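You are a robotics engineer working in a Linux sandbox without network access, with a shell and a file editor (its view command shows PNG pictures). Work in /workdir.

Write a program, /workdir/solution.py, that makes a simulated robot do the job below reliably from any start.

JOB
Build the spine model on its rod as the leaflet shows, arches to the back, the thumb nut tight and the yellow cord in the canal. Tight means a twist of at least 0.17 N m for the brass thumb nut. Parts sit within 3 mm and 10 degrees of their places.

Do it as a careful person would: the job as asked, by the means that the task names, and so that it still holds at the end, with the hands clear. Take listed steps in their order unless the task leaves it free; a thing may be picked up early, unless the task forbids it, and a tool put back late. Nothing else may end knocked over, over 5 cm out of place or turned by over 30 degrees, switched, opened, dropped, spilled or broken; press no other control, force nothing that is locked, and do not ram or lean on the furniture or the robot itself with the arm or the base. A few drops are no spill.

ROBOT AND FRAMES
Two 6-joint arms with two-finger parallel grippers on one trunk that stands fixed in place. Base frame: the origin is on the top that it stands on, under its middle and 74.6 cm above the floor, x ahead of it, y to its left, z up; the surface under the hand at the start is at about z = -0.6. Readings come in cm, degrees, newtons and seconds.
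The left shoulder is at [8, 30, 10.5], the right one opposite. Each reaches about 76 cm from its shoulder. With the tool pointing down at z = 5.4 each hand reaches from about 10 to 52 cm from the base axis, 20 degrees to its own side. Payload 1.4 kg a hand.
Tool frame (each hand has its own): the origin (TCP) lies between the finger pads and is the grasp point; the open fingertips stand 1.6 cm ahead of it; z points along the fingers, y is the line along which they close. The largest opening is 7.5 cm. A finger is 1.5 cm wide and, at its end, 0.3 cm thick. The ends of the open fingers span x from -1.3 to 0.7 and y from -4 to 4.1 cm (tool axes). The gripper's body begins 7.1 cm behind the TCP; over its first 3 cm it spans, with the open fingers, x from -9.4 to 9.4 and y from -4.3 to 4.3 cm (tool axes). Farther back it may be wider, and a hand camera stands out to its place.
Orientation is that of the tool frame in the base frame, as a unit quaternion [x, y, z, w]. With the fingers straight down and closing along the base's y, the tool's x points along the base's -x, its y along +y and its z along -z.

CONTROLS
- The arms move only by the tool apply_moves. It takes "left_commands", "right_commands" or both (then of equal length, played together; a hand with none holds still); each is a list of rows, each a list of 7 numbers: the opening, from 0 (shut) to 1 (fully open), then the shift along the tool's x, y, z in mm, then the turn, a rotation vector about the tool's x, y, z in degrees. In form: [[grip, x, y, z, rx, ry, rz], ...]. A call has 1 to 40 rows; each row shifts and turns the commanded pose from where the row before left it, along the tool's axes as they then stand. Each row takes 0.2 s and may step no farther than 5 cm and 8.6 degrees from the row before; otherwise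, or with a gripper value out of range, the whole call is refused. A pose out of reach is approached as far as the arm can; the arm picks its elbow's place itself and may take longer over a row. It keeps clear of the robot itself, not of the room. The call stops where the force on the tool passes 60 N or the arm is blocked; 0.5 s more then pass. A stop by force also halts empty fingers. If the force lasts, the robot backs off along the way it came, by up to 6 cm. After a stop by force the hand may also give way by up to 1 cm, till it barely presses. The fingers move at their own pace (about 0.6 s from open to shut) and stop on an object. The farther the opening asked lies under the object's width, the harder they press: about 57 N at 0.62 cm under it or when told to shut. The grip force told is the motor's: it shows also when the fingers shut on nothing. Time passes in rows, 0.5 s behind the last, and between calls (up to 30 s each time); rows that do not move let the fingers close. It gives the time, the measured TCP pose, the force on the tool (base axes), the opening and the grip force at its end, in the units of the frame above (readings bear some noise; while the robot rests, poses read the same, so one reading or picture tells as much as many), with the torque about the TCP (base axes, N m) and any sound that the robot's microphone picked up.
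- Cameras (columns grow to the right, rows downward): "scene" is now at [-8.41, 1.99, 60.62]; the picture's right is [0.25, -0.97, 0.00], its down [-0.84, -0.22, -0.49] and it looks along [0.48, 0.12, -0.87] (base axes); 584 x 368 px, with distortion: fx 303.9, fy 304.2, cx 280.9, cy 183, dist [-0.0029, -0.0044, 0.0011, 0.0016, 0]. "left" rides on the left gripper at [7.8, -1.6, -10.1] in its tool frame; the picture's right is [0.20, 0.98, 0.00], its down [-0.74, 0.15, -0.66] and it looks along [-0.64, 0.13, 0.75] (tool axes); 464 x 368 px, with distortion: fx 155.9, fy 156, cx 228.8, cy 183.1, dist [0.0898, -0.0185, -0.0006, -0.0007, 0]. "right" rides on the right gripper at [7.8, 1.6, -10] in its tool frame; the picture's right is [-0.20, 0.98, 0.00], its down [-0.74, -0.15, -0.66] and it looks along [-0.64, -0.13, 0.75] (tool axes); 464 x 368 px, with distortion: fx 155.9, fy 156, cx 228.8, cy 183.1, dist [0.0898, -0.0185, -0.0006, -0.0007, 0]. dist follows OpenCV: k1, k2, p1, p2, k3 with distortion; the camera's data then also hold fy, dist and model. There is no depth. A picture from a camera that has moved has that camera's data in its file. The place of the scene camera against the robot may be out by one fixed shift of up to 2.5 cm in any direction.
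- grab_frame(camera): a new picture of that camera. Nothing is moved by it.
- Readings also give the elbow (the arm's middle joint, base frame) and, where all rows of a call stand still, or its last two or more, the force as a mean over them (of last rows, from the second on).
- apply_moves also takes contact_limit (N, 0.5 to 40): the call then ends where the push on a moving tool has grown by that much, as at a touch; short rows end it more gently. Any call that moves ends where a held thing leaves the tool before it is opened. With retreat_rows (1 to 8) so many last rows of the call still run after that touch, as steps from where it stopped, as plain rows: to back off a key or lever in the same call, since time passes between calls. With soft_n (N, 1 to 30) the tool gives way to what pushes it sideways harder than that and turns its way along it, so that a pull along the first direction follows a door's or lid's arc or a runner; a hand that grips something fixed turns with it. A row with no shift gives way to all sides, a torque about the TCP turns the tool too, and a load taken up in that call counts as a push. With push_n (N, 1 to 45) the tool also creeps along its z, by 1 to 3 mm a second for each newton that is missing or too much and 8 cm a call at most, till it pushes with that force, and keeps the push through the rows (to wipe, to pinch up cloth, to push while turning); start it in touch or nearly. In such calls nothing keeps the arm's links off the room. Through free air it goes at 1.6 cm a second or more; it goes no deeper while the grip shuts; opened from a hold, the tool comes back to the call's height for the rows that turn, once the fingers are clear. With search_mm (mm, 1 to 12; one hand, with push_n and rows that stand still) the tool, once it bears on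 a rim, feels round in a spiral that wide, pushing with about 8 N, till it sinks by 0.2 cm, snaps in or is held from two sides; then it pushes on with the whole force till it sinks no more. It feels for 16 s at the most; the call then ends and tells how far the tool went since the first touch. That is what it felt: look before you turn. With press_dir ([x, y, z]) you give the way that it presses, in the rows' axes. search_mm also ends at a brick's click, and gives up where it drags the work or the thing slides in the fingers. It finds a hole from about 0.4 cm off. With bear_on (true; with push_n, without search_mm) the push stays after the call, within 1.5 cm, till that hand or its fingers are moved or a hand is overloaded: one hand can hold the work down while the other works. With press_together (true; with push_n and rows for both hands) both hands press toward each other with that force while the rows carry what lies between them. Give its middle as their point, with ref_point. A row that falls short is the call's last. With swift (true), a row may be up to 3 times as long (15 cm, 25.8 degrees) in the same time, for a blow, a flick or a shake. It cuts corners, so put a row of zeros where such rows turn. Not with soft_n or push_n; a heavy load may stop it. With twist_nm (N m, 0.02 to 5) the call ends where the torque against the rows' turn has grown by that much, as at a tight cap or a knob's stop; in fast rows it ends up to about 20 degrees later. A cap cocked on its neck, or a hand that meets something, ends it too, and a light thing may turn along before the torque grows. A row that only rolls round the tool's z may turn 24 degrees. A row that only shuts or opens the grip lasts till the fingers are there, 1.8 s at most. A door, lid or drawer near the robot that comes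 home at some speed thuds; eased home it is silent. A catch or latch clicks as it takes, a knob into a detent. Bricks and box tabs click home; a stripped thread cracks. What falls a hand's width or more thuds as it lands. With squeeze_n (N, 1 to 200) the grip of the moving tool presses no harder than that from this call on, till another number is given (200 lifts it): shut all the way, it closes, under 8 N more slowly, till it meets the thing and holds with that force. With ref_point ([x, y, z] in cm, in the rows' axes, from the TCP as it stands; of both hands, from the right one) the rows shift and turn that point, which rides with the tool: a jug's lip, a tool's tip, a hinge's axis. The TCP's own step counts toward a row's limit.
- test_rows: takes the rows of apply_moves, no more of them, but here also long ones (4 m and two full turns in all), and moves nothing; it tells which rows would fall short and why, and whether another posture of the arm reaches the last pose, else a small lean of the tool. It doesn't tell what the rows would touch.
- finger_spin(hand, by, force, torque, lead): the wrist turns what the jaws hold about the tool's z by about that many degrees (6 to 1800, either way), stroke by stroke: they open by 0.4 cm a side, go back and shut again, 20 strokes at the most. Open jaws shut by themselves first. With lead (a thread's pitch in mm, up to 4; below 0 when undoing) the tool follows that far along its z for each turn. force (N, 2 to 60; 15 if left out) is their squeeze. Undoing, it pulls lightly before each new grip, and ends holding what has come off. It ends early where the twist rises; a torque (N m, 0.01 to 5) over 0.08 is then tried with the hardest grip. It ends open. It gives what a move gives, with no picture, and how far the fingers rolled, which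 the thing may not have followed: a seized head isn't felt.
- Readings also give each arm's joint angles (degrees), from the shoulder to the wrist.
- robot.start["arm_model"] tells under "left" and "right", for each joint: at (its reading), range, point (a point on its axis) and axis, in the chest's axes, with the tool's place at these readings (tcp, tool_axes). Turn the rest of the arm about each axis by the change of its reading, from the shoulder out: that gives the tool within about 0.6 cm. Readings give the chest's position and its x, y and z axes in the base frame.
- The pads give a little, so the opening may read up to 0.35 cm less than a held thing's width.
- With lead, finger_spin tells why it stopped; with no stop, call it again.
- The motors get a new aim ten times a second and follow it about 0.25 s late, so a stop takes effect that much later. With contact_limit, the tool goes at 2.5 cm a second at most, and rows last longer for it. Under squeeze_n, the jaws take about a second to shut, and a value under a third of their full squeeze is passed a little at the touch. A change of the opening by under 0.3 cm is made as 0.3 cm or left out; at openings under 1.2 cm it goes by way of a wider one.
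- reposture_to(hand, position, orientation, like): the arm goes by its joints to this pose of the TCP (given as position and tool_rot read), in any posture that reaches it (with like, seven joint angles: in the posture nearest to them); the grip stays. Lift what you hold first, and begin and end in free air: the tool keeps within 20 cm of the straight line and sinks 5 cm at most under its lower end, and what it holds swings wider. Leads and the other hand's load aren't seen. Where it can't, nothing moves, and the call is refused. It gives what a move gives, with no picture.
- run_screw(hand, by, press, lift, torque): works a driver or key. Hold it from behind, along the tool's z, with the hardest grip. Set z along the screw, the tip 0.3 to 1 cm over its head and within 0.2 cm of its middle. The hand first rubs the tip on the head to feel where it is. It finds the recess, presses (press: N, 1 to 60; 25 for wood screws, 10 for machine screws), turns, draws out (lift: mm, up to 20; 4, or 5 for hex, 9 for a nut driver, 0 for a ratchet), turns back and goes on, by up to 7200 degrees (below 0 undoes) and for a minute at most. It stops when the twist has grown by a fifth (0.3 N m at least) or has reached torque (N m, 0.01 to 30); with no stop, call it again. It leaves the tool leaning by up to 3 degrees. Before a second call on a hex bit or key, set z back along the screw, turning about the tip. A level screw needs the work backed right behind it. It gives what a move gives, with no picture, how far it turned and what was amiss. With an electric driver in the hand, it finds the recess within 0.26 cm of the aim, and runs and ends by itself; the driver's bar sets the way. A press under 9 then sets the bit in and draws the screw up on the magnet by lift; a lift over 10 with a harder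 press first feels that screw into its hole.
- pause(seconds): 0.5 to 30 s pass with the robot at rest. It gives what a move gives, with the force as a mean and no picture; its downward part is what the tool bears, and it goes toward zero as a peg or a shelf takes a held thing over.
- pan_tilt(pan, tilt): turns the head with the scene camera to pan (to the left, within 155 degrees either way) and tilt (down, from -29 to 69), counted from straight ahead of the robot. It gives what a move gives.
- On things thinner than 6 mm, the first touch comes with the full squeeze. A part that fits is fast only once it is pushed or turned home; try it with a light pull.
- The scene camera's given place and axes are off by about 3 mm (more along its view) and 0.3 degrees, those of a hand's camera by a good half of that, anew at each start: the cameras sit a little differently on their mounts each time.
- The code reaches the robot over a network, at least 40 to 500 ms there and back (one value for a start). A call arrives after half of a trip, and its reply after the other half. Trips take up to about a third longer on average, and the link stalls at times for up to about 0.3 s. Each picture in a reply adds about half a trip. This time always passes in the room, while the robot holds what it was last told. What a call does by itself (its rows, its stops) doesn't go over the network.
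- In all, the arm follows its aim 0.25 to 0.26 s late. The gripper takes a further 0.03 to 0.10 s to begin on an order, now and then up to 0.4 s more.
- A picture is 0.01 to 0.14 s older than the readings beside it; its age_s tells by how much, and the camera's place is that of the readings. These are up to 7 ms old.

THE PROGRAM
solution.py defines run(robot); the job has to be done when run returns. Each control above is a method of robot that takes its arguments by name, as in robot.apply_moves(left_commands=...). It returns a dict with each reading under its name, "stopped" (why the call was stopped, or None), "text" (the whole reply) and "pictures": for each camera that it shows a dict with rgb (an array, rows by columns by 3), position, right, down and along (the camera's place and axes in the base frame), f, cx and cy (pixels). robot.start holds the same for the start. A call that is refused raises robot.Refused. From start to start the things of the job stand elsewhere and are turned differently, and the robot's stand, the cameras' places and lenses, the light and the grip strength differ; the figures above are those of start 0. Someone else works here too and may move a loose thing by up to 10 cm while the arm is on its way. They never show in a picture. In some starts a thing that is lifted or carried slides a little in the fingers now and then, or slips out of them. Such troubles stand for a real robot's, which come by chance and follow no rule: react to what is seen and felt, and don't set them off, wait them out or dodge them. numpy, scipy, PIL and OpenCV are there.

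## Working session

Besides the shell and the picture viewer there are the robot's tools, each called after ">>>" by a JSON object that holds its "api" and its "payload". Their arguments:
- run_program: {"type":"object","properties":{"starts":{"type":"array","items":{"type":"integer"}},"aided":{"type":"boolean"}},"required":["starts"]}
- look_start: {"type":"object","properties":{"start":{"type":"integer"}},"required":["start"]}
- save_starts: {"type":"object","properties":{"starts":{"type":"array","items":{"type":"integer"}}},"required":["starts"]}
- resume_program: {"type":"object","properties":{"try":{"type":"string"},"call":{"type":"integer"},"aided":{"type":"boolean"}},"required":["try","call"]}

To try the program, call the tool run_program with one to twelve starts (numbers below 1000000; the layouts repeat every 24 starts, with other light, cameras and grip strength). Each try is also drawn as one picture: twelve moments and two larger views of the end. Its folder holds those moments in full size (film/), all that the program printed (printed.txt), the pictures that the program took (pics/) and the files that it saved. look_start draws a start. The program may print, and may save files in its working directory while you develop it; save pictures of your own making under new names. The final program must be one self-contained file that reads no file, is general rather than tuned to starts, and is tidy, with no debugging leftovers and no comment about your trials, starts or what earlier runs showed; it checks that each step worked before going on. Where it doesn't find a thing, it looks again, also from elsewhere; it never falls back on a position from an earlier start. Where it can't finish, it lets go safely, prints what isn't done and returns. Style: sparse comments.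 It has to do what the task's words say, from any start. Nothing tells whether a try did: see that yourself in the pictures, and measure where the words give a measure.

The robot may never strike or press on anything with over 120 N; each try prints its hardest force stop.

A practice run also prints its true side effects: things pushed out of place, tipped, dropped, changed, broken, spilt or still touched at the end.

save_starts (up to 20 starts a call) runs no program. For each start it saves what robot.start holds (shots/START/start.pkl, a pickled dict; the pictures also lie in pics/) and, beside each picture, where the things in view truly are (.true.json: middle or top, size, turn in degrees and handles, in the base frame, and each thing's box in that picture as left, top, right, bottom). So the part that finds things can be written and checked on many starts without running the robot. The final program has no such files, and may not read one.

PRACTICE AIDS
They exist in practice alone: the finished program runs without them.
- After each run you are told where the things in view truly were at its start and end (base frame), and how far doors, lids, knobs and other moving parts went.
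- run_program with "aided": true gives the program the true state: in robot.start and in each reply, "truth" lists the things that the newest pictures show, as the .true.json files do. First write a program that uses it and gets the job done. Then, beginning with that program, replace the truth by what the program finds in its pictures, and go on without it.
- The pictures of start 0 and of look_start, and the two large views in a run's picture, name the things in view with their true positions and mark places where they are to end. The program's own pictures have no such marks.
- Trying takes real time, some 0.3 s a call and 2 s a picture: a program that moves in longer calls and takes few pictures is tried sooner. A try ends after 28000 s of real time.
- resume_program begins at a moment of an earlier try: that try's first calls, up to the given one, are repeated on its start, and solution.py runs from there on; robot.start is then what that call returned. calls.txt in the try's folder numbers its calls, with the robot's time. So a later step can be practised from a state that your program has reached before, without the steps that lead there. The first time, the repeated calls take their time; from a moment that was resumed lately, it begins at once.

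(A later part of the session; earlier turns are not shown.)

```bash
cd /workdir && cat src/h_rig.py src/i_plan.py
```

```text
PARK = np.array([0.0, -35, 90, 20, 90, 0])


class Rig:
    """Both arms and the cameras: moves through free air and keeps the world up to date."""

    def __init__(self, robot):
        self.robot, self.head = robot, Head()
        self.arms = [Arm(robot, side) for side in ("left", "right")]
        self.calibration = Calibration([arm.chain for arm in self.arms] + [self.head])
        self.world = self.held = None
        self.failed = []
        self.rng = np.random.default_rng(1)

    def balls(self, arm, q):
        body = Body(arm.chain, Arm.SPAN)
        return np.c_[body.centres(q), body.radii]

    def other(self, arm):
        return self.arms[arm is self.arms[0]]

    def gaps(self, arm, q, blocks, opening=Arm.SPAN):
        """Clearance at each posture, with the other arm parked."""
        gaps, possible = np.full(q.shape[:-1], -9.0), arm.chain.room(q) > 2
        if possible.any():
            gaps[possible] = Body(arm.chain, opening).clearance(q[possible], blocks, self.balls(self.other(arm), PARK))
        return gaps

    def mistrust(self, arm, q):
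        return sum(8.0 * (abs(q - bad).max(-1) < 14) for owner, bad in self.failed if owner is arm)

    def travel(self, arm, goal, alone=True):
        other = self.other(arm)
        if alone:
            self.park(other)
        load = self.held.balls() if self.held and self.held.grip.arm is arm else None
        body, others = Body(arm.chain, max(arm.opening, arm.grip * Arm.SPAN), load), self.balls(other, other.q)
        blocks = [b for b in self.world.obstacles() if b[-1] > 2.7]
        ends = np.array([arm.goal, goal])

        def gap(q):
            return np.minimum(body.clearance(q, blocks, others), body.height(q) - 2.0)

        def free(q):
            return gap(q) > np.minimum(margin, (at_ends + margin / 30 * abs(q[:, None] - ends).max(-1)).min(-1))

        at_ends = gap(ends) - 0.3
        for margin in (2.5, 1.0):
            corners = route(arm.chain, *ends, free)
            if corners:
                return arm.swing(corners)
        raise Trouble("no free way for the arm")

    def park(self, arm):
        if abs(arm.q - PARK).max() > 3:
            self.travel(arm, PARK, alone=False)

    def fold(self, arm):
        """Draw the hand in over its own base and raise it, before anything is known of the table."""
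        arm.sync()
        yaw = bearing(arm.pose()[0] - arm.chain.base)
        near = arm.chain.base * [1, 1, 0] + 20 * heading(yaw)
        arm.swing([arm.chain.joints(near + z * UP, attitude(yaw, tilt)) for z, tilt in ((16, 0), (32, 55))] + [PARK])

    def masked(self, view, arms):
        balls = np.vstack([self.balls(arm, arm.q) for arm in arms])
        view.robot = frame_blocks(arms[0].chain, 12.0), balls * [1, 1, 1, 1.25]
        return view

    def scene(self, pan=None, tilt=58):
        if pan is not None:
            self.robot.pan_tilt(pan=pan, tilt=tilt)
        return self.masked(View(self.robot.grab_frame(camera="scene")["pictures"]["scene"], self.head), self.arms)

    def shot(self, arm, q):
        if not self.held:
            arm.grip = 1.0
        self.travel(arm, q)
        return self.masked(arm.view(), [self.other(arm)])

    def tour(self, arm, postures):
        views, left = [], list(postures)
        while left:
            try:
                views.append(self.shot(arm, left.pop(int(abs(left - arm.q).max(1).argmin()))))
            except Trouble as trouble:
                print(f"A view is left out: {trouble}")
        return views

    def lookouts(self, arm, low, high):
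        """Random free postures: bearing toward the other arm, reach, height, turn, tilt and lean."""
        way, reach, z, yaw, tilt, lean = self.rng.uniform(low, high, (500, 6)).T
        way = -arm.chain.mirror * way
        p = arm.chain.base * [1, 1, 0] + heading(way) * reach[:, None] + np.outer(z, UP)
        q = arm.chain.joints(p, attitude(way + yaw, tilt) @ turn(0, lean))
        return q[(self.gaps(arm, q, self.world.obstacles()) > 5) & (Body(arm.chain, Arm.SPAN).height(q) > 9)]

    def survey(self):
        for arm in self.arms:
            self.fold(arm)
        views = [self.scene(pan) for pan in (40, -40, 0)]
        self.world = World(views[-1])
        self.world.search(views)
        if set(FIXTURES) & set(self.world.missing()):
            views += [self.scene(*way) for way in ((20, 45), (-20, 66), (5, 58))]
            self.world.search(views, 0.55)
        if not self.world.all("stand"):
            raise Trouble("the stand is not in sight")
        return views

    def dance(self, arm, count):
        """Pictures from postures that differ as much as they can."""
        q = self.lookouts(arm, (-20, 20, 11, -75, -10, -20), (65, 45, 26, 75, 50, 20))
        chosen = list(q[:1])
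        while len(chosen) < min(count, len(q)):
            chosen.append(q[norm((q[:, None] - chosen) * [1, 1, 1, 1, 1, 0.5]).min(1).argmax()])
        return self.tour(arm, chosen)

    def calibrate(self, views, radii):
        for view in views:
            self.calibration.add(view)
        error = self.calibration.solve()
        for radius in radii:
            self.calibration.mark(self.world.review(self.calibration.views, radius))
            error = self.calibration.solve()
        for arm in self.arms:
            own = [v for v in self.calibration.views if v.owner is arm.chain and v.opening > Arm.SPAN - 0.2]
            arm.middle[1] = finger_middle(own) if own else 0
        return error

    def hidden(self, eyes, points):
        """Whether something tall stands between the eyes and the points."""
        blocks = [b for b in self.world.blocks() + frame_blocks(self.arms[0].chain) if b[-1] > 2.7]
        return np.min([block_distance(points + t * (eyes - points), blocks) for t in np.linspace(0, 1, 12)], 0) < 1

    def eye(self, arm):
        return np.array([7.8, -1.6 * arm.chain.mirror, -10.05])

    def look(self, arm, thing, near, earlier):
        """A close, steep picture of the thing from a posture like near, along another line than the earlier ones."""
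        sights = unit(np.array([(-0.25, 0, 1), (-0.53, 0, 1), (-0.25, 0.55, 1), (-0.25, -0.55, 1)]))
        grid = np.meshgrid(np.arange(0, 360, 15), (-15, 0, 15, 30, 45, 60), range(len(sights)), (17, 20, 25, 32))
        yaw, tilt, sight, distance = (a.ravel() for a in grid)
        rot = attitude(yaw, tilt)
        rays = apply(rot, sights[sight])
        eyes = thing.p + UP - rays * distance[:, None]
        q = arm.chain.joints(eyes - rot @ self.eye(arm), rot)
        good = ((self.gaps(arm, q, self.world.obstacles()) > 1.8) & (Body(arm.chain, Arm.SPAN).height(q) > 3.6)
                & (rays[:, 2] < -0.4))
        cost = (distance / rays[:, 2] ** 2 + 0.2 * abs(q - near).max(1) + 40 * self.hidden(eyes, thing.p + UP)
                + 10 * abs(sights[sight, 1]) + 3 * self.mistrust(arm, q)
                + sum(60 * (rays @ unit(thing.p - v.p) > 0.88) for v in earlier))
        if not good.any():
            raise Trouble(f"no view of the {thing.kind}")
        arm.sync()
        return self.shot(arm, q[good][cost[good].argmin()])

    def explore(self):
        """Look with the hands at the least seen places on the table till all parts are found."""
        cells = vec(np.arange(-40, 41, 4), np.arange(-60, 61, 4)[:, None], 1).reshape(-1, 3)
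        cells = cells @ turn(2, self.world.yaw).T + self.world.middle
        for arm in self.arms:
            self.park(arm)
        views, unseen = [self.scene()], np.ones(len(cells))
        for _ in range(10):
            view = views[-1]
            self.world.search([view], 0.7)
            if not self.world.lacking():
                return
            mask = cv2.erode(self.world.mask(view, *self.world.parts()), np.ones((13, 13)), borderValue=0)
            shown = cv2.remap(mask, view.project(cells)[None].astype(np.float32), None, cv2.INTER_NEAREST)[0]
            unseen *= 1 - 0.92 * shown * (unit(view.p - cells)[:, 2] > 0.45)
            options = []
            for arm in self.arms:
                q = self.lookouts(arm, (-110, 15, 14, -90, -20, 0), (110, 52, 30, 90, 40, 0))[:80]
                p, rot = arm.chain.pose(q)
                eyes = (p + rot @ self.eye(arm))[:, None]
                rays = unit(cells - eyes)
                seen = (rays @ rot @ [-0.42, 0, 0.91] > 0.88) & (rays[..., 2] < -0.55) & ~self.hidden(eyes, cells)
                options += zip(seen @ unseen, itertools.repeat(arm), q)
            views.append(self.shot(*max(options, key=lambda option: option[0])[1:]))
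        self.world.search(views, 0.5)


RISE = 4.5
KNOB = (-1.55, 0, 1.4)
YAWS = np.arange(0.0, 360, 15)


class Grip:
    """A way to hold a kind of part: across its body, or by a thin handle at a point of its own frame."""

    def __init__(self, arm, kind, twist, tilt, lean=0, handle=None, floor=0.0):
        self.arm, self.kind, self.twist, self.tilt = arm, kind, twist, tilt
        self.rot = attitude(twist, tilt) @ turn(0, lean)
        self.cost = abs(tilt) / 40 + abs(lean) / 10 + abs(wrap(twist, 90)) / 15 + 2 * bool(handle)
        self.square = twist % 180 == 0 and not lean and not handle
        forward = np.clip(tilt / 45, -1, 1)
        if handle or kind == "cord":
            self.least = self.width = 1.15 if kind == "cord" else 0.85
            self.place, lift = (handle or KNOB) - self.rot @ vec(0.3 * max(forward, 0), 0, 0.8), 0.25
        else:
            body = SHAPES[kind].solids[0][0]
            self.least, self.width = np.ptp(body[:, 0]), np.ptp(body @ heading(twist + 90))
            self.place = -self.rot @ vec(0.7 * forward, 0, 1.5)
            lift = np.interp(tilt, (30, 55), (0.6, 1.25)) if kind in TIPS and not lean else 0.3 if kind == "nut" else 0.17
        self.opening = self.width + 1.3
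        tips = self.place[2] + 1.6 * self.rot[2, 2] - abs(self.rot[2]) @ [0.7, self.opening / 2 + 0.3, 0]
        self.place += max(floor + lift - tips, 0) * UP - self.rot @ arm.middle

    def pose(self, p, yaw):
        return p + turn(2, yaw) @ self.place, turn(2, yaw) @ self.rot

    def joints(self, p, yaw):
        return self.arm.chain.joints(*self.pose(p, yaw))


def plain_ways(kind):
    twists = {360: (0, 180), 180: (0, 90), 0: (0,)}[SHAPES[kind].period]
    return list(itertools.product(twists, (-20, 0, 25, 50)))


def odd_ways(kind):
    tilts = (-35, -20, 0, 12, 25, 36, 44, 51)
    if kind == "cord":
        return list(itertools.product((-25, 0, 25, 155, 180, 205), tilts, (-45, -30, -15, 0, 15, 30, 45)))
    if kind not in TIPS:
        return list(itertools.product(range(0, SHAPES[kind].period or 1, 15), tilts))
    twists, span = (-25, 0, 25, 155, 180, 205), VERTEBRAE[kind][3]
    ways = [*itertools.product(twists, tilts, (-14, 0, 14)), *itertools.product(twists, tilts, (-25, 0, 25), [(5.9, 0, 1.1)])]
    for side in (-1, 1):
        process = (2.9, side * max(span / 2 - 0.5, 2.9), 1.4)
        ways += itertools.product(side * np.array([-60, -80, -100, -120]), tilts[2:], (-25, 0, 25), [process])
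    return ways


class Held:
    """A part in the fingers, with its origin and its axes in the tool frame."""

    def __init__(self, thing, grip):
        p, rot = grip.arm.pose()
        self.thing, self.grip = thing, grip
        self.offset = rot.T @ (thing.p - p) * [1, 0, 1] + grip.arm.middle
        self.axes = rot.T @ turn(2, thing.yaw)

    def balls(self):
        points = self.thing.shape.points
        rim = points[np.unique((points @ blob(1, 0).T).argmax(0))]
        return np.c_[rim @ self.axes.T + self.offset, np.full(len(rim), 0.3)]

    def firm(self):
        return 0.85 * self.grip.least - 0.4 < self.grip.arm.opening < self.grip.width + 0.7


class Handler(Rig):
    """Picks parts up and passes them over the table until the building arm can take them the right way."""

    builder = unfound = handled = None
    rod_known = False

    @property
    def stand(self):
        return self.world.all("stand")[0]

    def stack(self):
        return [self.stand] + [t for t in self.world.things if t.p[2] >= SACRUM_TOP]

    def refresh(self):
        """Check in a picture of the scene whether a part or the stand has been moved."""
        view = self.scene()
        self.world.track(view)
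        found = locate(view, self.world.mask(view, self.stand), self.stand, 11, 32)
        if found.score > 0.65 and (norm(found.p - self.stand.p) > 1.2 or abs(found.yaw - self.stand.yaw) > 5):
            for thing in self.stack():
                thing.p[:2], thing.yaw = found.p[:2], found.yaw
            self.rod_known = False
            raise Trouble("the stand has moved")

    def effort(self, thing, grip, p, yaw):
        """How awkward the grip is on the thing if it lies at p, turned by yaw; infinite where it won't do."""
        arm = grip.arm
        q = grip.joints(p, yaw)
        room = arm.chain.room(q)
        gaps = self.gaps(arm, q, self.world.obstacles(thing, *self.beneath(thing)), grip.opening)
        effort = (4 * np.maximum(1.2 - gaps, 0) + 0.3 * np.maximum(10 - room, 0) + ((q[..., 4] - 90) / 40) ** 2
                  + (q[..., 5] / 90) ** 2 + (q[..., 0] / 95) ** 8 + (norm(p - arm.chain.base) / 50) ** 4 + self.mistrust(arm, q))
        return np.where((gaps > 0.05) & (room > 2.5), effort, np.inf)

    def beneath(self, thing):
        """The parts that the cord rests on or against."""
        if thing.kind != "cord" or thing not in self.world.things:
            return []
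        line = thing.p + np.outer(np.arange(-2, 7, 0.5), heading(thing.yaw))
        return [t for t in self.world.parts() if t is not thing and block_distance(line, t.blocks()).min() < 0.5]

    def final_grips(self, kind):
        ways = {"vertebra": [(0, 55)], "cord": [(180, -20), (180, -8)]}.get(family(kind), [(0, 50)])
        return [Grip(self.builder, kind, *way) for way in ways]

    def free_spots(self, thing):
        """Places on the table, and for each of YAWS how crowded the thing would lie there."""
        blocks = self.world.blocks(thing) + frame_blocks(self.builder.chain)
        spots = vec(np.arange(10, 60, 3.5), np.arange(-49, 50, 3.5)[:, None], 0).reshape(-1, 3)
        spots = spots[(self.world.inset(spots) > 10) & (block_distance(spots, blocks) > 3.5)][:, None]
        points = thing.shape.points
        outline = points[(points @ heading(YAWS[::2]).T).argmax(0)] * [1, 1, 0]
        gaps = block_distance(spots[:, None] + outline @ turn(2, -YAWS), blocks).min(-1)
        return spots, np.where(gaps > 1.5, np.maximum(4.5 - gaps, 0) + norm(spots - thing.p) / 40, np.inf)

    def plan(self, thing, direct=True):
        """The next grip on the thing, the turn of it that looks alike, and where to set it down if it must be."""
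        copies = 360 // (thing.shape.period or 15)
        alike = np.arange(copies) * 360 / copies
        finals = self.final_grips(thing.kind)
        efforts = np.array([self.effort(thing, grip, thing.p, thing.yaw + alike) for grip in finals])
        if direct and efforts.min() < 7 and not self.beneath(thing):
            k, i = np.unravel_index(efforts.argmin(), efforts.shape)
            return finals[k], alike[i], None
        spots, crowding = self.free_spots(thing)
        rest = np.min([self.effort(thing, grip, spots, YAWS) for grip in finals], 0)
        rest = np.where(rest < 6, 2 * rest, np.inf)
        keep = np.union1d(np.r_[(rest + crowding).argmin(0), (rest + crowding).min(1).argsort()[:36:3]],
                          np.arange(0, len(spots), len(spots) // 12 + 1))
        spots, crowding, rest = spots[keep], crowding[keep], rest[keep]
        plain = [Grip(arm, thing.kind, *way) for arm in self.arms for way in plain_ways(thing.kind)]
        reach = np.array([self.effort(thing, grip, spots, YAWS) + grip.cost for grip in plain])
        for _ in range(2):
            rest = np.minimum(rest, 14 + (reach + (reach + crowding + rest).min((1, 2), keepdims=True)).min(0))
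            rest = np.tile(rest.reshape(len(spots), copies, -1).min(1), copies)
        best, floor = (np.inf, None), 0.75 * bool(self.beneath(thing))
        for ways in (plain_ways, odd_ways):
            grips = [Grip(arm, thing.kind, *way, floor=floor) for arm in self.arms for way in ways(thing.kind)]
            efforts = np.array([2 * self.effort(thing, grip, thing.p, thing.yaw + alike) + grip.cost for grip in grips])
            for k in efforts.min(1).argsort()[:12]:
                total = efforts[k].min() + self.effort(thing, grips[k], spots, YAWS) + crowding + rest
                if total.min() < best[0]:
                    spot, yaw = np.unravel_index(total.argmin(), total.shape)
                    best = total.min(), (grips[k], alike[efforts[k].argmin()], (spots[spot, 0], YAWS[yaw]))
            if best[1] and efforts.min() < 11:
                break
        return best[1]

    def inspect(self, thing, grip, alike):
        """Take a close look at a part, and another if it is unclear; tell whether the grip still suits it."""
        views, found = [], Thing(thing.kind, thing.p)
        while len(views) < 2 and found.score < 0.6:
            views.append(self.look(grip.arm, thing, grip.joints(thing.p, thing.yaw + alike), views))
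            mask = self.world.mask(views[-1], *self.world.parts())
            fits = locate(views[-1], mask, thing, 2.5, 25), identify(views[-1], mask, thing, 4)
            found = strongest([found, *(fit for fit in fits if not self.world.taken(fit, thing))])
        if found.score < (0.45 if norm(found.p - thing.p) < 0.8 else 0.55):
            self.world.drop(thing)
            self.world.search(views, 0.7)
            return False
        same = norm(found.p - thing.p) < 2.5 and abs(found.yaw - thing.yaw) < 20
        thing.p, thing.yaw, thing.score = found.p, found.yaw, found.score
        thing.colours = (thing.colours + found.colours) / 2 if same else found.colours
        self.world.name_vertebrae()
        return same and thing.kind == grip.kind and np.isfinite(self.effort(thing, grip, thing.p, np.array([thing.yaw + alike]))[0])

    def descend(self, arm, q):
        self.travel(arm, arm.chain.raised(q, [RISE])[0])
        arm.lower(q)

    def pick(self, thing, grip):
        arm = grip.arm
        arm.grip = min(grip.opening / Arm.SPAN, 1)
        self.descend(arm, grip.joints(thing.p, thing.yaw))
        arm.jaws(0, squeeze_n=25 if thing.kind == "cord" else 45)
        held = Held(thing, grip)
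        if not held.firm():
            raise Trouble(f"the fingers missed the {thing.kind}")
        if grip.square:
            thing.gauged = arm.opening
            self.world.name_vertebrae()
        if thing.kind != grip.kind:
            raise Trouble(f"by its width this is not the {grip.kind} one")
        self.held, self.handled = held, thing
        self.world.things.remove(thing)
        arm.rise(RISE + 0.3)

    def holding(self):
        arm = self.held.grip.arm
        return arm.opening > self.held.grip.least / 2 and not arm.lost

    def put(self, p, yaw):
        held, arm = self.held, self.held.grip.arm
        rot = held.grip.pose(p, yaw)[1]
        self.descend(arm, arm.chain.joints(p - rot @ held.offset + 0.05 * UP, rot))
        if not self.holding():
            raise Trouble(f"the {held.thing.kind} slipped out")
        self.release(arm.carried(held.offset) * [1, 1, 0], yaw)
        arm.rise(RISE)

    def release(self, p, yaw, play=1.3):
        held, arm = self.held, self.held.grip.arm
        held.thing.p, held.thing.yaw = p, yaw
        self.world.things.append(held.thing)
        self.held = None
        arm.jaws(arm.opening + play)

    def put_aside(self):
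        thing, grip = self.held.thing, self.held.grip
        spots, crowding = self.free_spots(thing)
        efforts = self.effort(thing, grip, spots, YAWS) + crowding
        spot, yaw = np.unravel_index(efforts.argmin(), efforts.shape)
        self.put(*((spots[spot, 0], YAWS[yaw]) if np.isfinite(efforts.min()) else (thing.p, thing.yaw)))

    def next_move(self, kind):
        """The part to handle next on the way to holding one of this kind, and the plan for it."""
        parts, stand = self.world.parts(), self.stand
        wanted = sorted((t for t in parts if t.kind == kind),
                        key=lambda t: (t is not self.handled, norm(t.p - stand.p - 10 * heading(stand.yaw))))
        choices = [(t, False) for t in parts if self.beneath(t)] + [(t, True) for t in wanted]
        for thing in wanted:
            choices += [(t, False) for t in sorted(parts, key=lambda t: norm(t.p - thing.p))[1:] if norm(t.p - thing.p) < 16]
        for thing, direct in choices:
            plan = self.plan(thing, direct)
            if plan:
                return thing, *plan
        self.failed.clear()
        for thing in wanted:
            self.world.drop(thing)
        raise Trouble(f"no way to take the {kind}" if wanted else f"the {kind} is not in sight")

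    def fetch(self, kind):
        for _ in range(12):
            self.refresh()
            at_hand = any(t.kind == kind for t in self.world.parts())
            if self.world.lacking() and (self.world.lacking() != self.unfound or not at_hand):
                self.explore()
            self.unfound = self.world.lacking()
            thing, grip, alike, spot = self.next_move(kind)
            if self.inspect(thing, grip, alike):
                thing.yaw += alike
                self.pick(thing, grip)
                if spot is None:
                    return
                self.put(*spot)
        raise Trouble(f"the {kind} does not come to hand")
```

```bash
cd /workdir && cat src/j_job.py src/e_shapes.py
```

```text
ORDER = [kind for colour in TIPS for kind in ("disc", colour)] + ["collar", "nut"]
THREAD_TOP, NUT_TOP, FLANGE_SEAT = 26.3, 27.05, 24.45
# how far behind the rod the cord belongs, and where its flange just clears the nut
CORD_PLACE, FLANGE_CLEAR = 2.8, 2.38
TIGHT, SNUG = 0.17, 0.28


class Builder(Handler):
    """Builds the spine."""

    top = SACRUM_TOP

    def prepare(self):
        views = self.survey()
        self.builder = min(self.arms, key=lambda arm: norm(arm.chain.base - self.stand.p + 12 * heading(self.stand.yaw)))
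        views += self.dance(self.other(self.builder), 7) + self.dance(self.builder, 8)
        self.calibrate(views, (4.5, 3))
        self.find_rod(calibrate=True)
        self.world.search(self.calibration.views)

    def find_rod(self, calibrate=False):
        arm, stand = self.builder, self.stand
        side = bearing(stand.p - arm.chain.base) - 35 * arm.chain.mirror
        yaw, tilt, back, z = np.array([(stand.yaw, 25, 10, 15), (stand.yaw, 52, 7, 19), (stand.yaw, 52, 7, 29),
                                       (side, 45, 8, 28), (side, 30, 10, 17)]).T
        q = arm.chain.joints(stand.p - heading(yaw) * back[:, None] + np.outer(z, UP), attitude(yaw, tilt))
        views = self.tour(arm, q[self.gaps(arm, q, self.world.obstacles()) > 1.5])
        if calibrate:
            self.calibrate(views, (1.5,))
            self.world.review(self.calibration.views, 1.0)
        if self.top < 20:
            piece = max(self.top + 1, 14), BAR_TOP - 0.8
        elif self.top < THREAD_TOP:
            piece = max(self.top, BAR_TOP) + 0.2, ROD_TOP - 0.2, 0.25
        else:
            piece = *self.world.all("collar")[0].p[2] + np.array([0.15, 0.8]), SHAPES["collar"].radius
        if len(views) > 1:
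            stand.p = rod_place(views, stand.p, stand.yaw, *piece)
        self.rod_known = True

    def upright(self, z):
        """The tool's axes with the held part at height z; low down, the gripper leans clear of the rod."""
        return attitude(self.stand.yaw, np.interp(z, (15, 21), (55, self.held.grip.tilt)))

    def probe(self, point, rot, offset, tolerance, depth):
        """Let a point of the tool down onto this place; give how far it sinks in."""
        arm = self.builder
        arm.hover(point + 0.4 * UP, rot, offset, tolerance)
        arm.shift((point[2] - depth - arm.carried(offset)[2]) * UP, step=0.3)
        return point[2] - arm.carried(offset)[2]

    def thread(self):
        """Feel for the pin with the held part's hole, always at the likeliest place that is left."""
        arm, held = self.builder, self.held
        catch, count = (0.1, 26) if held.thing.kind in ("collar", "nut") else (0.2, 12)
        rot = self.upright(ROD_TOP)
        self.travel(arm, arm.chain.joints(self.stand.p + (ROD_TOP + 2.5) * UP - rot @ held.offset, rot))
        self.rod_known = False
        self.refresh()
        steps = np.arange(-48, 49) * catch / 6
        spots = vec(steps, steps[:, None], 0)
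        chance = (1 + (steps[:, None] / (0.2 + catch)) ** 2) ** -3 / (1 + (steps / (0.1 + catch)) ** 2)
        spots = spots @ turn(2, -self.stand.yaw) + self.stand.p - 0.05 * heading(bearing(self.stand.p - arm.chain.base))
        for _ in range(count):
            spot = spots.reshape(-1, 3)[ndimage.gaussian_filter(chance, 3).argmax()]
            if 0.3 < self.probe(spot + ROD_TOP * UP, rot, held.offset, 0.06 + catch / 4, 0.9) < 0.7:
                arm.shift(-0.6 * UP, step=0.3)
            if arm.carried(held.offset)[2] < ROD_TOP - 0.7:
                self.rod_known = True
                return
            chance *= 1 - 0.92 * np.exp(-(norm((spots - arm.carried(held.offset))[..., :2]) / catch / 1.1) ** 4)
            arm.shift(1.5 * UP)
        raise Trouble(f"the {held.thing.kind} does not find the rod")

    def slide(self, seat):
        """Guide the held part down the rod in stages; give the height at which it came to rest."""
        arm, offset = self.builder, self.held.offset
        p, rot = arm.target()
        point = p + rot @ offset
        z = arm.carried(offset)[2]
        lag = point[2] - z
        while z > seat:
            z = max(seat, z - (3 if z > BAR_TOP else 6))
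            rot = self.upright(z)
            arm.line(vec(*point[:2], z + lag) - rot @ offset, rot, step=0.9)
            if arm.carried(offset)[2] > z + 0.9:
                raise Trouble(f"the {self.held.thing.kind} sticks on the rod")
        return arm.carried(offset)[2]

    def mount(self, kind):
        if not self.rod_known:
            self.find_rod()
        self.fetch(kind)
        self.thread()
        try:
            self.slide(THREAD_TOP - 0.3 if kind == "nut" else self.top - 0.15)
        except Trouble:
            if self.holding():
                raise
            print(f"The {kind} slipped down the rod by itself.")
        self.release(self.stand.p + self.top * UP, self.stand.yaw)
        self.top += SHAPES[kind].height
        self.builder.shift(UP - 5 * heading(self.stand.yaw))

    def wind(self, grip, yaw, **options):
        """Turn the hand about the rod to this heading."""
        now = bearing(self.builder.target()[1][:, 2])
        yaws = np.linspace(now, yaw, int(abs(now - yaw) / 7.7) + 2)[1:]
        self.builder.follow(grip.joints(self.world.all("nut")[0].p, yaws), **options)

    def grasp_nut(self, grip):
        self.builder.jaws(0, squeeze_n=200)
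        if abs(self.builder.opening - grip.width) > 0.6:
            raise Trouble("the fingers missed the nut")

    def twist(self):
        """The torque about the rod that the hand bears at rest."""
        arm = self.builder
        arm.read(self.robot.pause(seconds=0.5))
        lever = (arm.pose()[0] - self.stand.p) / 100
        return (arm.reply[arm.side + "_wrist_torque"] + np.cross(lever, arm.reply[arm.side + "_ft_force"]))[2]

    def stroke(self, grip, first, last, limit):
        """Spin the nut on through one long stroke; tell whether it resisted."""
        arm, resisted = self.builder, False
        self.wind(grip, first)
        self.grasp_nut(grip)
        try:
            self.wind(grip, last, twist_nm=limit)
        except Trouble as trouble:
            resisted = "torque" in str(trouble)
            if not resisted:
                raise
        arm.jaws(grip.opening)
        arm.sync()
        return resisted

    def snug(self, grip, yaw):
        """Turn the nut in small steps, pressing the stand down by it; give the twist beyond the joints' friction."""
        arm, nut = self.builder, self.world.all("nut")[0]
        self.wind(grip, yaw + 31)
        self.wind(grip, yaw + 24)
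        friction, felt = self.twist(), [0]
        self.grasp_nut(grip)
        for step in range(24, -29, -4):
            arm.bear(grip.joints(nut.p, yaw + step), nut.p, -10 * UP, -np.clip(felt[-1], 0, SNUG) * UP)
            felt.append(self.twist() - friction)
            if np.mean(felt[-2:]) > SNUG:
                break
        arm.send([arm.q])
        arm.jaws(grip.opening)
        arm.sync()
        return np.convolve(felt, [0.5, 0.5]).max()

    def tighten(self):
        """Spin the nut down clockwise until it resists, then draw it tight."""
        arm, nut = self.builder, self.world.all("nut")[0]
        grip = Grip(arm, "nut", 0, 55, floor=0.25)
        yaw = bearing(nut.p - arm.chain.base)
        yaws = yaw + 7.6 * np.arange(7, -8, -1)
        path = grip.joints(nut.p, yaws)
        yaws = yaws[(arm.chain.room(path) > 4) & (self.gaps(arm, path, self.world.obstacles(*self.stack())) > 0.3)]
        arm.grip = grip.opening / Arm.SPAN
        self.travel(arm, grip.joints(nut.p + UP - 4 * heading(yaw), yaw))
        arm.line(*grip.pose(nut.p, yaw))
        twists = [0]
        for _ in range(45):
            if self.stroke(grip, yaws[0], yaws[-1], min(0.17 + 0.03 * len(twists), 0.35)):
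                twists.append(self.snug(grip, yaw))
            if twists[-1] > SNUG or min(twists[-3:]) > TIGHT:
                break
        else:
            raise Trouble("the nut does not get tight")
        arm.line(*grip.pose(nut.p + UP - 4 * heading(yaw), yaw))

    def gauge(self, rot, flange):
        """Feel how far behind the rod the cord's flange slips past the nut."""
        arm, back = self.builder, heading(self.stand.yaw)
        near, far, aim = 1.0, 4.2, FLANGE_CLEAR + 0.1
        for _ in range(8):
            passed = self.probe(self.stand.p + aim * back + (NUT_TOP + 0.15) * UP, rot, flange, 0.1, 0.6) > 0.35
            at = (arm.carried(flange) - self.stand.p) @ back
            near, far = (near, min(far, at)) if passed else (max(near, at), far)
            arm.shift(1.3 * UP)
            if far - near < 0.2:
                return (near + far) / 2
            aim += np.clip((near + far) / 2 - at, -0.25, 0.25)
        raise Trouble("the cord's flange does not find the nut's edge")

    def lay_cord(self):
        self.refresh()
        self.find_rod()
        self.fetch("cord")
        arm, held, stand, back = self.builder, self.held, self.stand, heading(self.stand.yaw)
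        seat = stand.p + CORD_PLACE * back + FLANGE_SEAT * UP
        flange, along = held.offset + held.axes @ (1.2 * UP), held.axes @ turn(1, CORD_SLOPE)[:, 0]
        rot = attitude(stand.yaw, np.degrees(np.arctan2(along[0], along[2])))

        def check(height):
            if arm.carried(flange)[2] > seat[2] + height + 0.6:
                raise Trouble("the cord sticks in the canal")

        self.travel(arm, arm.chain.joints(seat + 10 * UP - rot @ flange, rot))
        arm.hover(seat + 8 * UP - 0.2 * back, rot, flange, 0.12)
        for height in (5.5, 3.8):
            arm.shift((seat[2] + height - arm.carried(flange)[2]) * UP, step=0.6)
            check(height)
        flange = flange + (FLANGE_CLEAR - self.gauge(rot, flange)) * back @ rot
        arm.hover(seat + 1.7 * UP, rot, flange, 0.07)
        check(1.7)
        self.release(seat, stand.yaw, 0.9)
        arm.shift(3 * UP, step=0.8)

    def withdraw(self, arm):
        """Move a hand clear of the rod and the table."""
        arm.sync()
        p, rot = arm.pose()
        at_rod = norm((p - self.stand.p)[:2]) < 4.5 and p[2] > SACRUM_TOP
        if at_rod and self.held:
            arm.shift(max(ROD_TOP + 1.5 - (self.held.balls()[:, :3] @ rot[2]).min() - p[2], 0) * UP, step=0.9)
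        elif at_rod:
            arm.shift(UP - 5 * unit(rot[:, 2] * [1, 1, 0]))
        elif p[2] < 6:
            arm.rise(7 - p[2])

    def recover(self):
        """Get the hands clear after a step went wrong, and set down what they still hold."""
        if self.held and not self.holding():
            self.held = None
        for arm in self.arms:
            if abs(arm.q - PARK).max() > 3:
                self.failed.append((arm, arm.q))
                if not self.held:
                    arm.jaws(arm.opening + 1.2)
                self.withdraw(arm)
        if self.held:
            self.put_aside()

    def rest(self):
        for arm in self.arms:
            self.park(arm)

    def attempt(self, step, *arguments):
        for left in range(5, -1, -1):
            try:
                if left < 5:
                    self.recover()
                return step(*arguments)
            except (Trouble, self.robot.Refused) as trouble:
                if not left:
                    raise Trouble(trouble)
                print(f"Trying again: {trouble}")


def run(robot):
    job = Builder(robot)
    steps = [(f"mounting the {kind}", job.mount, kind) for kind in ORDER]
    steps += [("tightening the nut", job.tighten), ("laying the cord", job.lay_cord)]
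    try:
        job.prepare()
        while steps:
            job.attempt(*steps[0][1:])
            del steps[0]
        print("The model is built.")
    except Trouble as trouble:
        print(f"Stopped because {trouble}. Not done: {', '.join(step[0] for step in steps)}.")
    if job.builder:
        try:
            if steps:
                job.recover()
            job.rest()
        except Trouble as trouble:
            print(f"The hands are not parked: {trouble}.")


TABLE, TOP, SIDE, HOLE, EXTRA, TIP, UNKNOWN = range(7)
BONE = np.array([205, 192, 168])
TIPS = {"red": (185, 60, 35), "orange": (195, 105, 30), "yellow": (195, 155, 40),
        "green": (40, 130, 70), "blue": (40, 100, 185), "purple": (125, 75, 165)}
# width, depth and height of the body, and the span of the side processes
VERTEBRAE = {"red": (5.03, 3.6, 2.55, 8.6), "orange": (4.84, 3.5, 2.52, 8.8), "yellow": (4.64, 3.35, 2.46, 9.3),
             "green": (4.44, 3.2, 2.4, 8.4), "blue": (4.24, 3.1, 2.35, 7.6), "purple": (4.05, 2.95, 2.2, 5.6)}
CANAL = 2.7
PLATE_TOP, SACRUM_TOP, BAR_TOP, ROD_TOP = 1.6, 5.6, 24.35, 27.3
CORD_SLOPE = 9.0


def oval(depth, width, z, power=2.0, x=0.0):
    ray = heading(np.arange(0, 360, 9.0))
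    return ray / (abs(ray) ** power).sum(1, keepdims=True) ** (1 / power) * [depth / 2, width / 2, 0] + [x, 0, z]


def prism(depth, width, low, high, power=2.0, x=0.0, paints=(SIDE, TOP)):
    top = oval(depth, width, high, power, x)
    return [(np.vstack([top, oval(depth, width, low, power, x)]), paints[0]), (top, paints[1])]


def blob(radius, *centres):
    ball = unit(np.array([v for v in itertools.product((-1.0, 0, 1), repeat=3) if any(v)]))
    return np.vstack([radius * ball + centre for centre in centres])


class Shape:
    """A thing as convex solids in painting order; x points to its back, the origin lies under its hole."""

    def __init__(self, solids, colours, blocks, width=0.0, height=0.0, period=360):
        self.solids, self.blocks = solids, np.array(blocks, float)
        self.colours = np.array([(80, 100, 85), *colours], float)
        self.width, self.height, self.period = width, height, period
        self.points = np.vstack([points for points, _ in solids])
        self.radius = norm(self.points[:, :2]).max()


def vertebra(width, depth, height, span, tip):
    z = height / 2
    half = [(0.42, 0.6, [(1.2, 1.25, 0.6), (3.2, 1.2, 0.5)]), (0.36, 0.9, [(3.3, 1.1, 0.4), (3.95, 0, 0.4)]),
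            (0.45, 0.1, [(3.7, 1.95, 0.4)]), (0.38, 0.1, [(2.5, 1.5, 0.25), (2.95, span / 2 - 0.4, 0.25)])]
    arch = [(blob(r, *np.multiply(ridge, [1, y, 1]) + z * UP), drop) for r, drop, ridge in half for y in (-1, 1)]
    side, top = prism(depth, width, 0, height, 2.4)
    solids = [side, (oval(2, 2, 0.4, x=CANAL), SIDE), *[(np.vstack([p, p - drop * UP]), SIDE) for p, drop in arch],
              (blob(0.42, (4.7, 0, z - 0.3), (4.7, 0, z + 0.2), (6.7, 0, z - 0.3), (6.7, 0, z)), TIP),
              *[(p, EXTRA) for p, _ in arch], top, (oval(0.72, 1.02, height, 20), HOLE)]
    blocks = [block((0, 0), height, half=(0.2, (width - depth) / 2 + 0.2), radius=depth / 2 - 0.2),
              block((3.2, 0), z + 0.9, half=(0.4, 1.7), radius=0.7),
              block((2.85, 0), z + 0.6, half=(0, span / 2 - 0.5), radius=0.5),
              block((5.6, 0), z + 0.6, half=(1.2, 0), radius=0.45)]
    return Shape(solids, [BONE, BONE * 0.45, BONE * 0.25, BONE * 0.92, tip], blocks, width, height)


def ring(depth, width, height, hole, colours):
    flat = depth < width
    solids = prism(depth, width, 0, height, 2.4 if flat else 2) + [(oval(*hole, height, 20 if flat else 2), HOLE)]
    blocks = [block((0, 0), height, half=(0, (width - depth) / 2), radius=depth / 2)]
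    return Shape(solids, colours, blocks, width, height, 180 if flat else 0)


def cord():
    """It lies on its flange and its tip; x points to the tip and the origin lies under the flange."""
    def piece(*rings):
        return np.vstack([oval(size, size, along) for along, size in rings])

    flange, shaft, knob = piece((-0.15, 2.4), (0.15, 2.4)), piece((0.2, 1.1), (5.5, 0.95), (7.0, 0.25)), piece((-2.15, 1.25), (-0.2, 1.25))
    lit = [(points[-points[:, 0] > 0.6 * abs(points[:, 1])], TOP) for points in (shaft, knob)]
    solids = [(points @ turn(1, 90 + CORD_SLOPE).T + 1.2 * UP, label) for points, label in [(shaft, SIDE), (knob, SIDE), (flange, HOLE), *lit]]
    blocks = [block((3.4, 0), 1.5, half=(3.2, 0), radius=0.5), block((0, 0), 2.4, half=(0, 0.9), radius=0.3),
              block((-0.8, 0), 2.2, half=(0.7, 0), radius=0.7)]
    return Shape(solids, [(190, 170, 100), (110, 90, 40), (130, 105, 45)], blocks, 1.3, 1.2)


def stand():
    wings = [(blob(1.7, (0.6, y * 2.2, 3.6), (0.8, y * 4.0, 3.7)), EXTRA) for y in (-1, 1)]
    solids = (prism(15, 17, 0, PLATE_TOP, 60, 1.25) + wings + [(blob(1.6, (3.0, 0, 3.6)), EXTRA)]
              + [(np.vstack([oval(3.1, 3.8, PLATE_TOP), oval(3.8, 5.2, SACRUM_TOP, 2.4)]), HOLE),
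                 (oval(3.8, 5.2, SACRUM_TOP, 2.4), TIP)])
    blocks = [block((1.25, 0), PLATE_TOP, half=(7.5, 8.5)), block((1.5, 0), SACRUM_TOP, half=(1.5, 3.6), radius=2.1),
              block((0, 0), ROD_TOP, radius=0.5)]
    return Shape(solids, [(215, 215, 215), (120, 120, 120), BONE * 0.7, BONE * 0.85, BONE], blocks, 17, PLATE_TOP)


def holder():
    solids = prism(8, 8, 0, 0.5, 60) + prism(6, 6, 0.5, 7.8, 60) + [(oval(1.3, 1.3, 7.8), HOLE)]
    return Shape(solids, [(205, 175, 140), (130, 100, 60), (50, 35, 20)], [block((0, 0), 7.8, half=(4, 4))], 8, 4, 90)


def leaflet():
    def board(half, low, high):
        return np.array([(0.573 * z - 9.7, y, z) for z in (low, high) for y in (-half, half)])

    levels = (0, 2, 4, 6.5, 9.5, 13, 17, 21.5, 26.5)
    steps = [block((0.286 * low, 0), high, half=(9.7 - 0.286 * low, 21)) for low, high in zip(levels, levels[1:])]
    solids = [(board(21, 0, 8), TOP), (board(19.5, 1.5, 12), UNKNOWN), (board(26, 7, 12), UNKNOWN)]
    return Shape(solids, [(190, 188, 182)], steps, 42, 0)


SHAPES = {name: vertebra(*size, TIPS[name]) for name, size in VERTEBRAE.items()}
SHAPES.update(
    vertebra=vertebra(4.55, 3.3, 2.45, 8.0, (130, 110, 85)), cord=cord(), stand=stand(), holder=holder(),
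    disc=ring(3.1, 4.35, 0.78, (0.75, 1.12), [(170, 195, 220), (85, 110, 135), (40, 55, 65)]),
    collar=ring(2.2, 2.2, 0.9, (0.65, 0.65), [(65, 65, 65), (15, 15, 15), (5, 5, 5)]),
    nut=ring(2.4, 2.4, 1.4, (0.6, 0.6), [(190, 150, 80), (55, 45, 15), (50, 30, 5)]), leaflet=leaflet())
# the colours that a top and the table take under a lamp's sheen
SHEENS, GLARE = {"collar": [(92, 92, 92)]}, (145, 150, 145)


def family(kind):
    return "vertebra" if kind in TIPS else kind


def strongest(things):
    return max(things, key=lambda thing: thing.score)


class Thing:
    """A shape at a place on the table, with how well it matched the picture."""

    gauged = None

    def __init__(self, kind, p, yaw=0.0, score=0.0, colours=None):
        self.kind, self.p, self.yaw, self.score, self.colours = kind, np.array(p, float), yaw, score, colours

    @property
    def shape(self):
        return SHAPES[self.kind]

    def blocks(self):
        blocks = self.shape.blocks.copy()
        blocks[:, :2] = blocks[:, :2] @ turn(2, self.yaw)[:2, :2].T + self.p[:2]
        return list(blocks + [0, 0, self.yaw, 0, 0, 0, self.p[2]])
```

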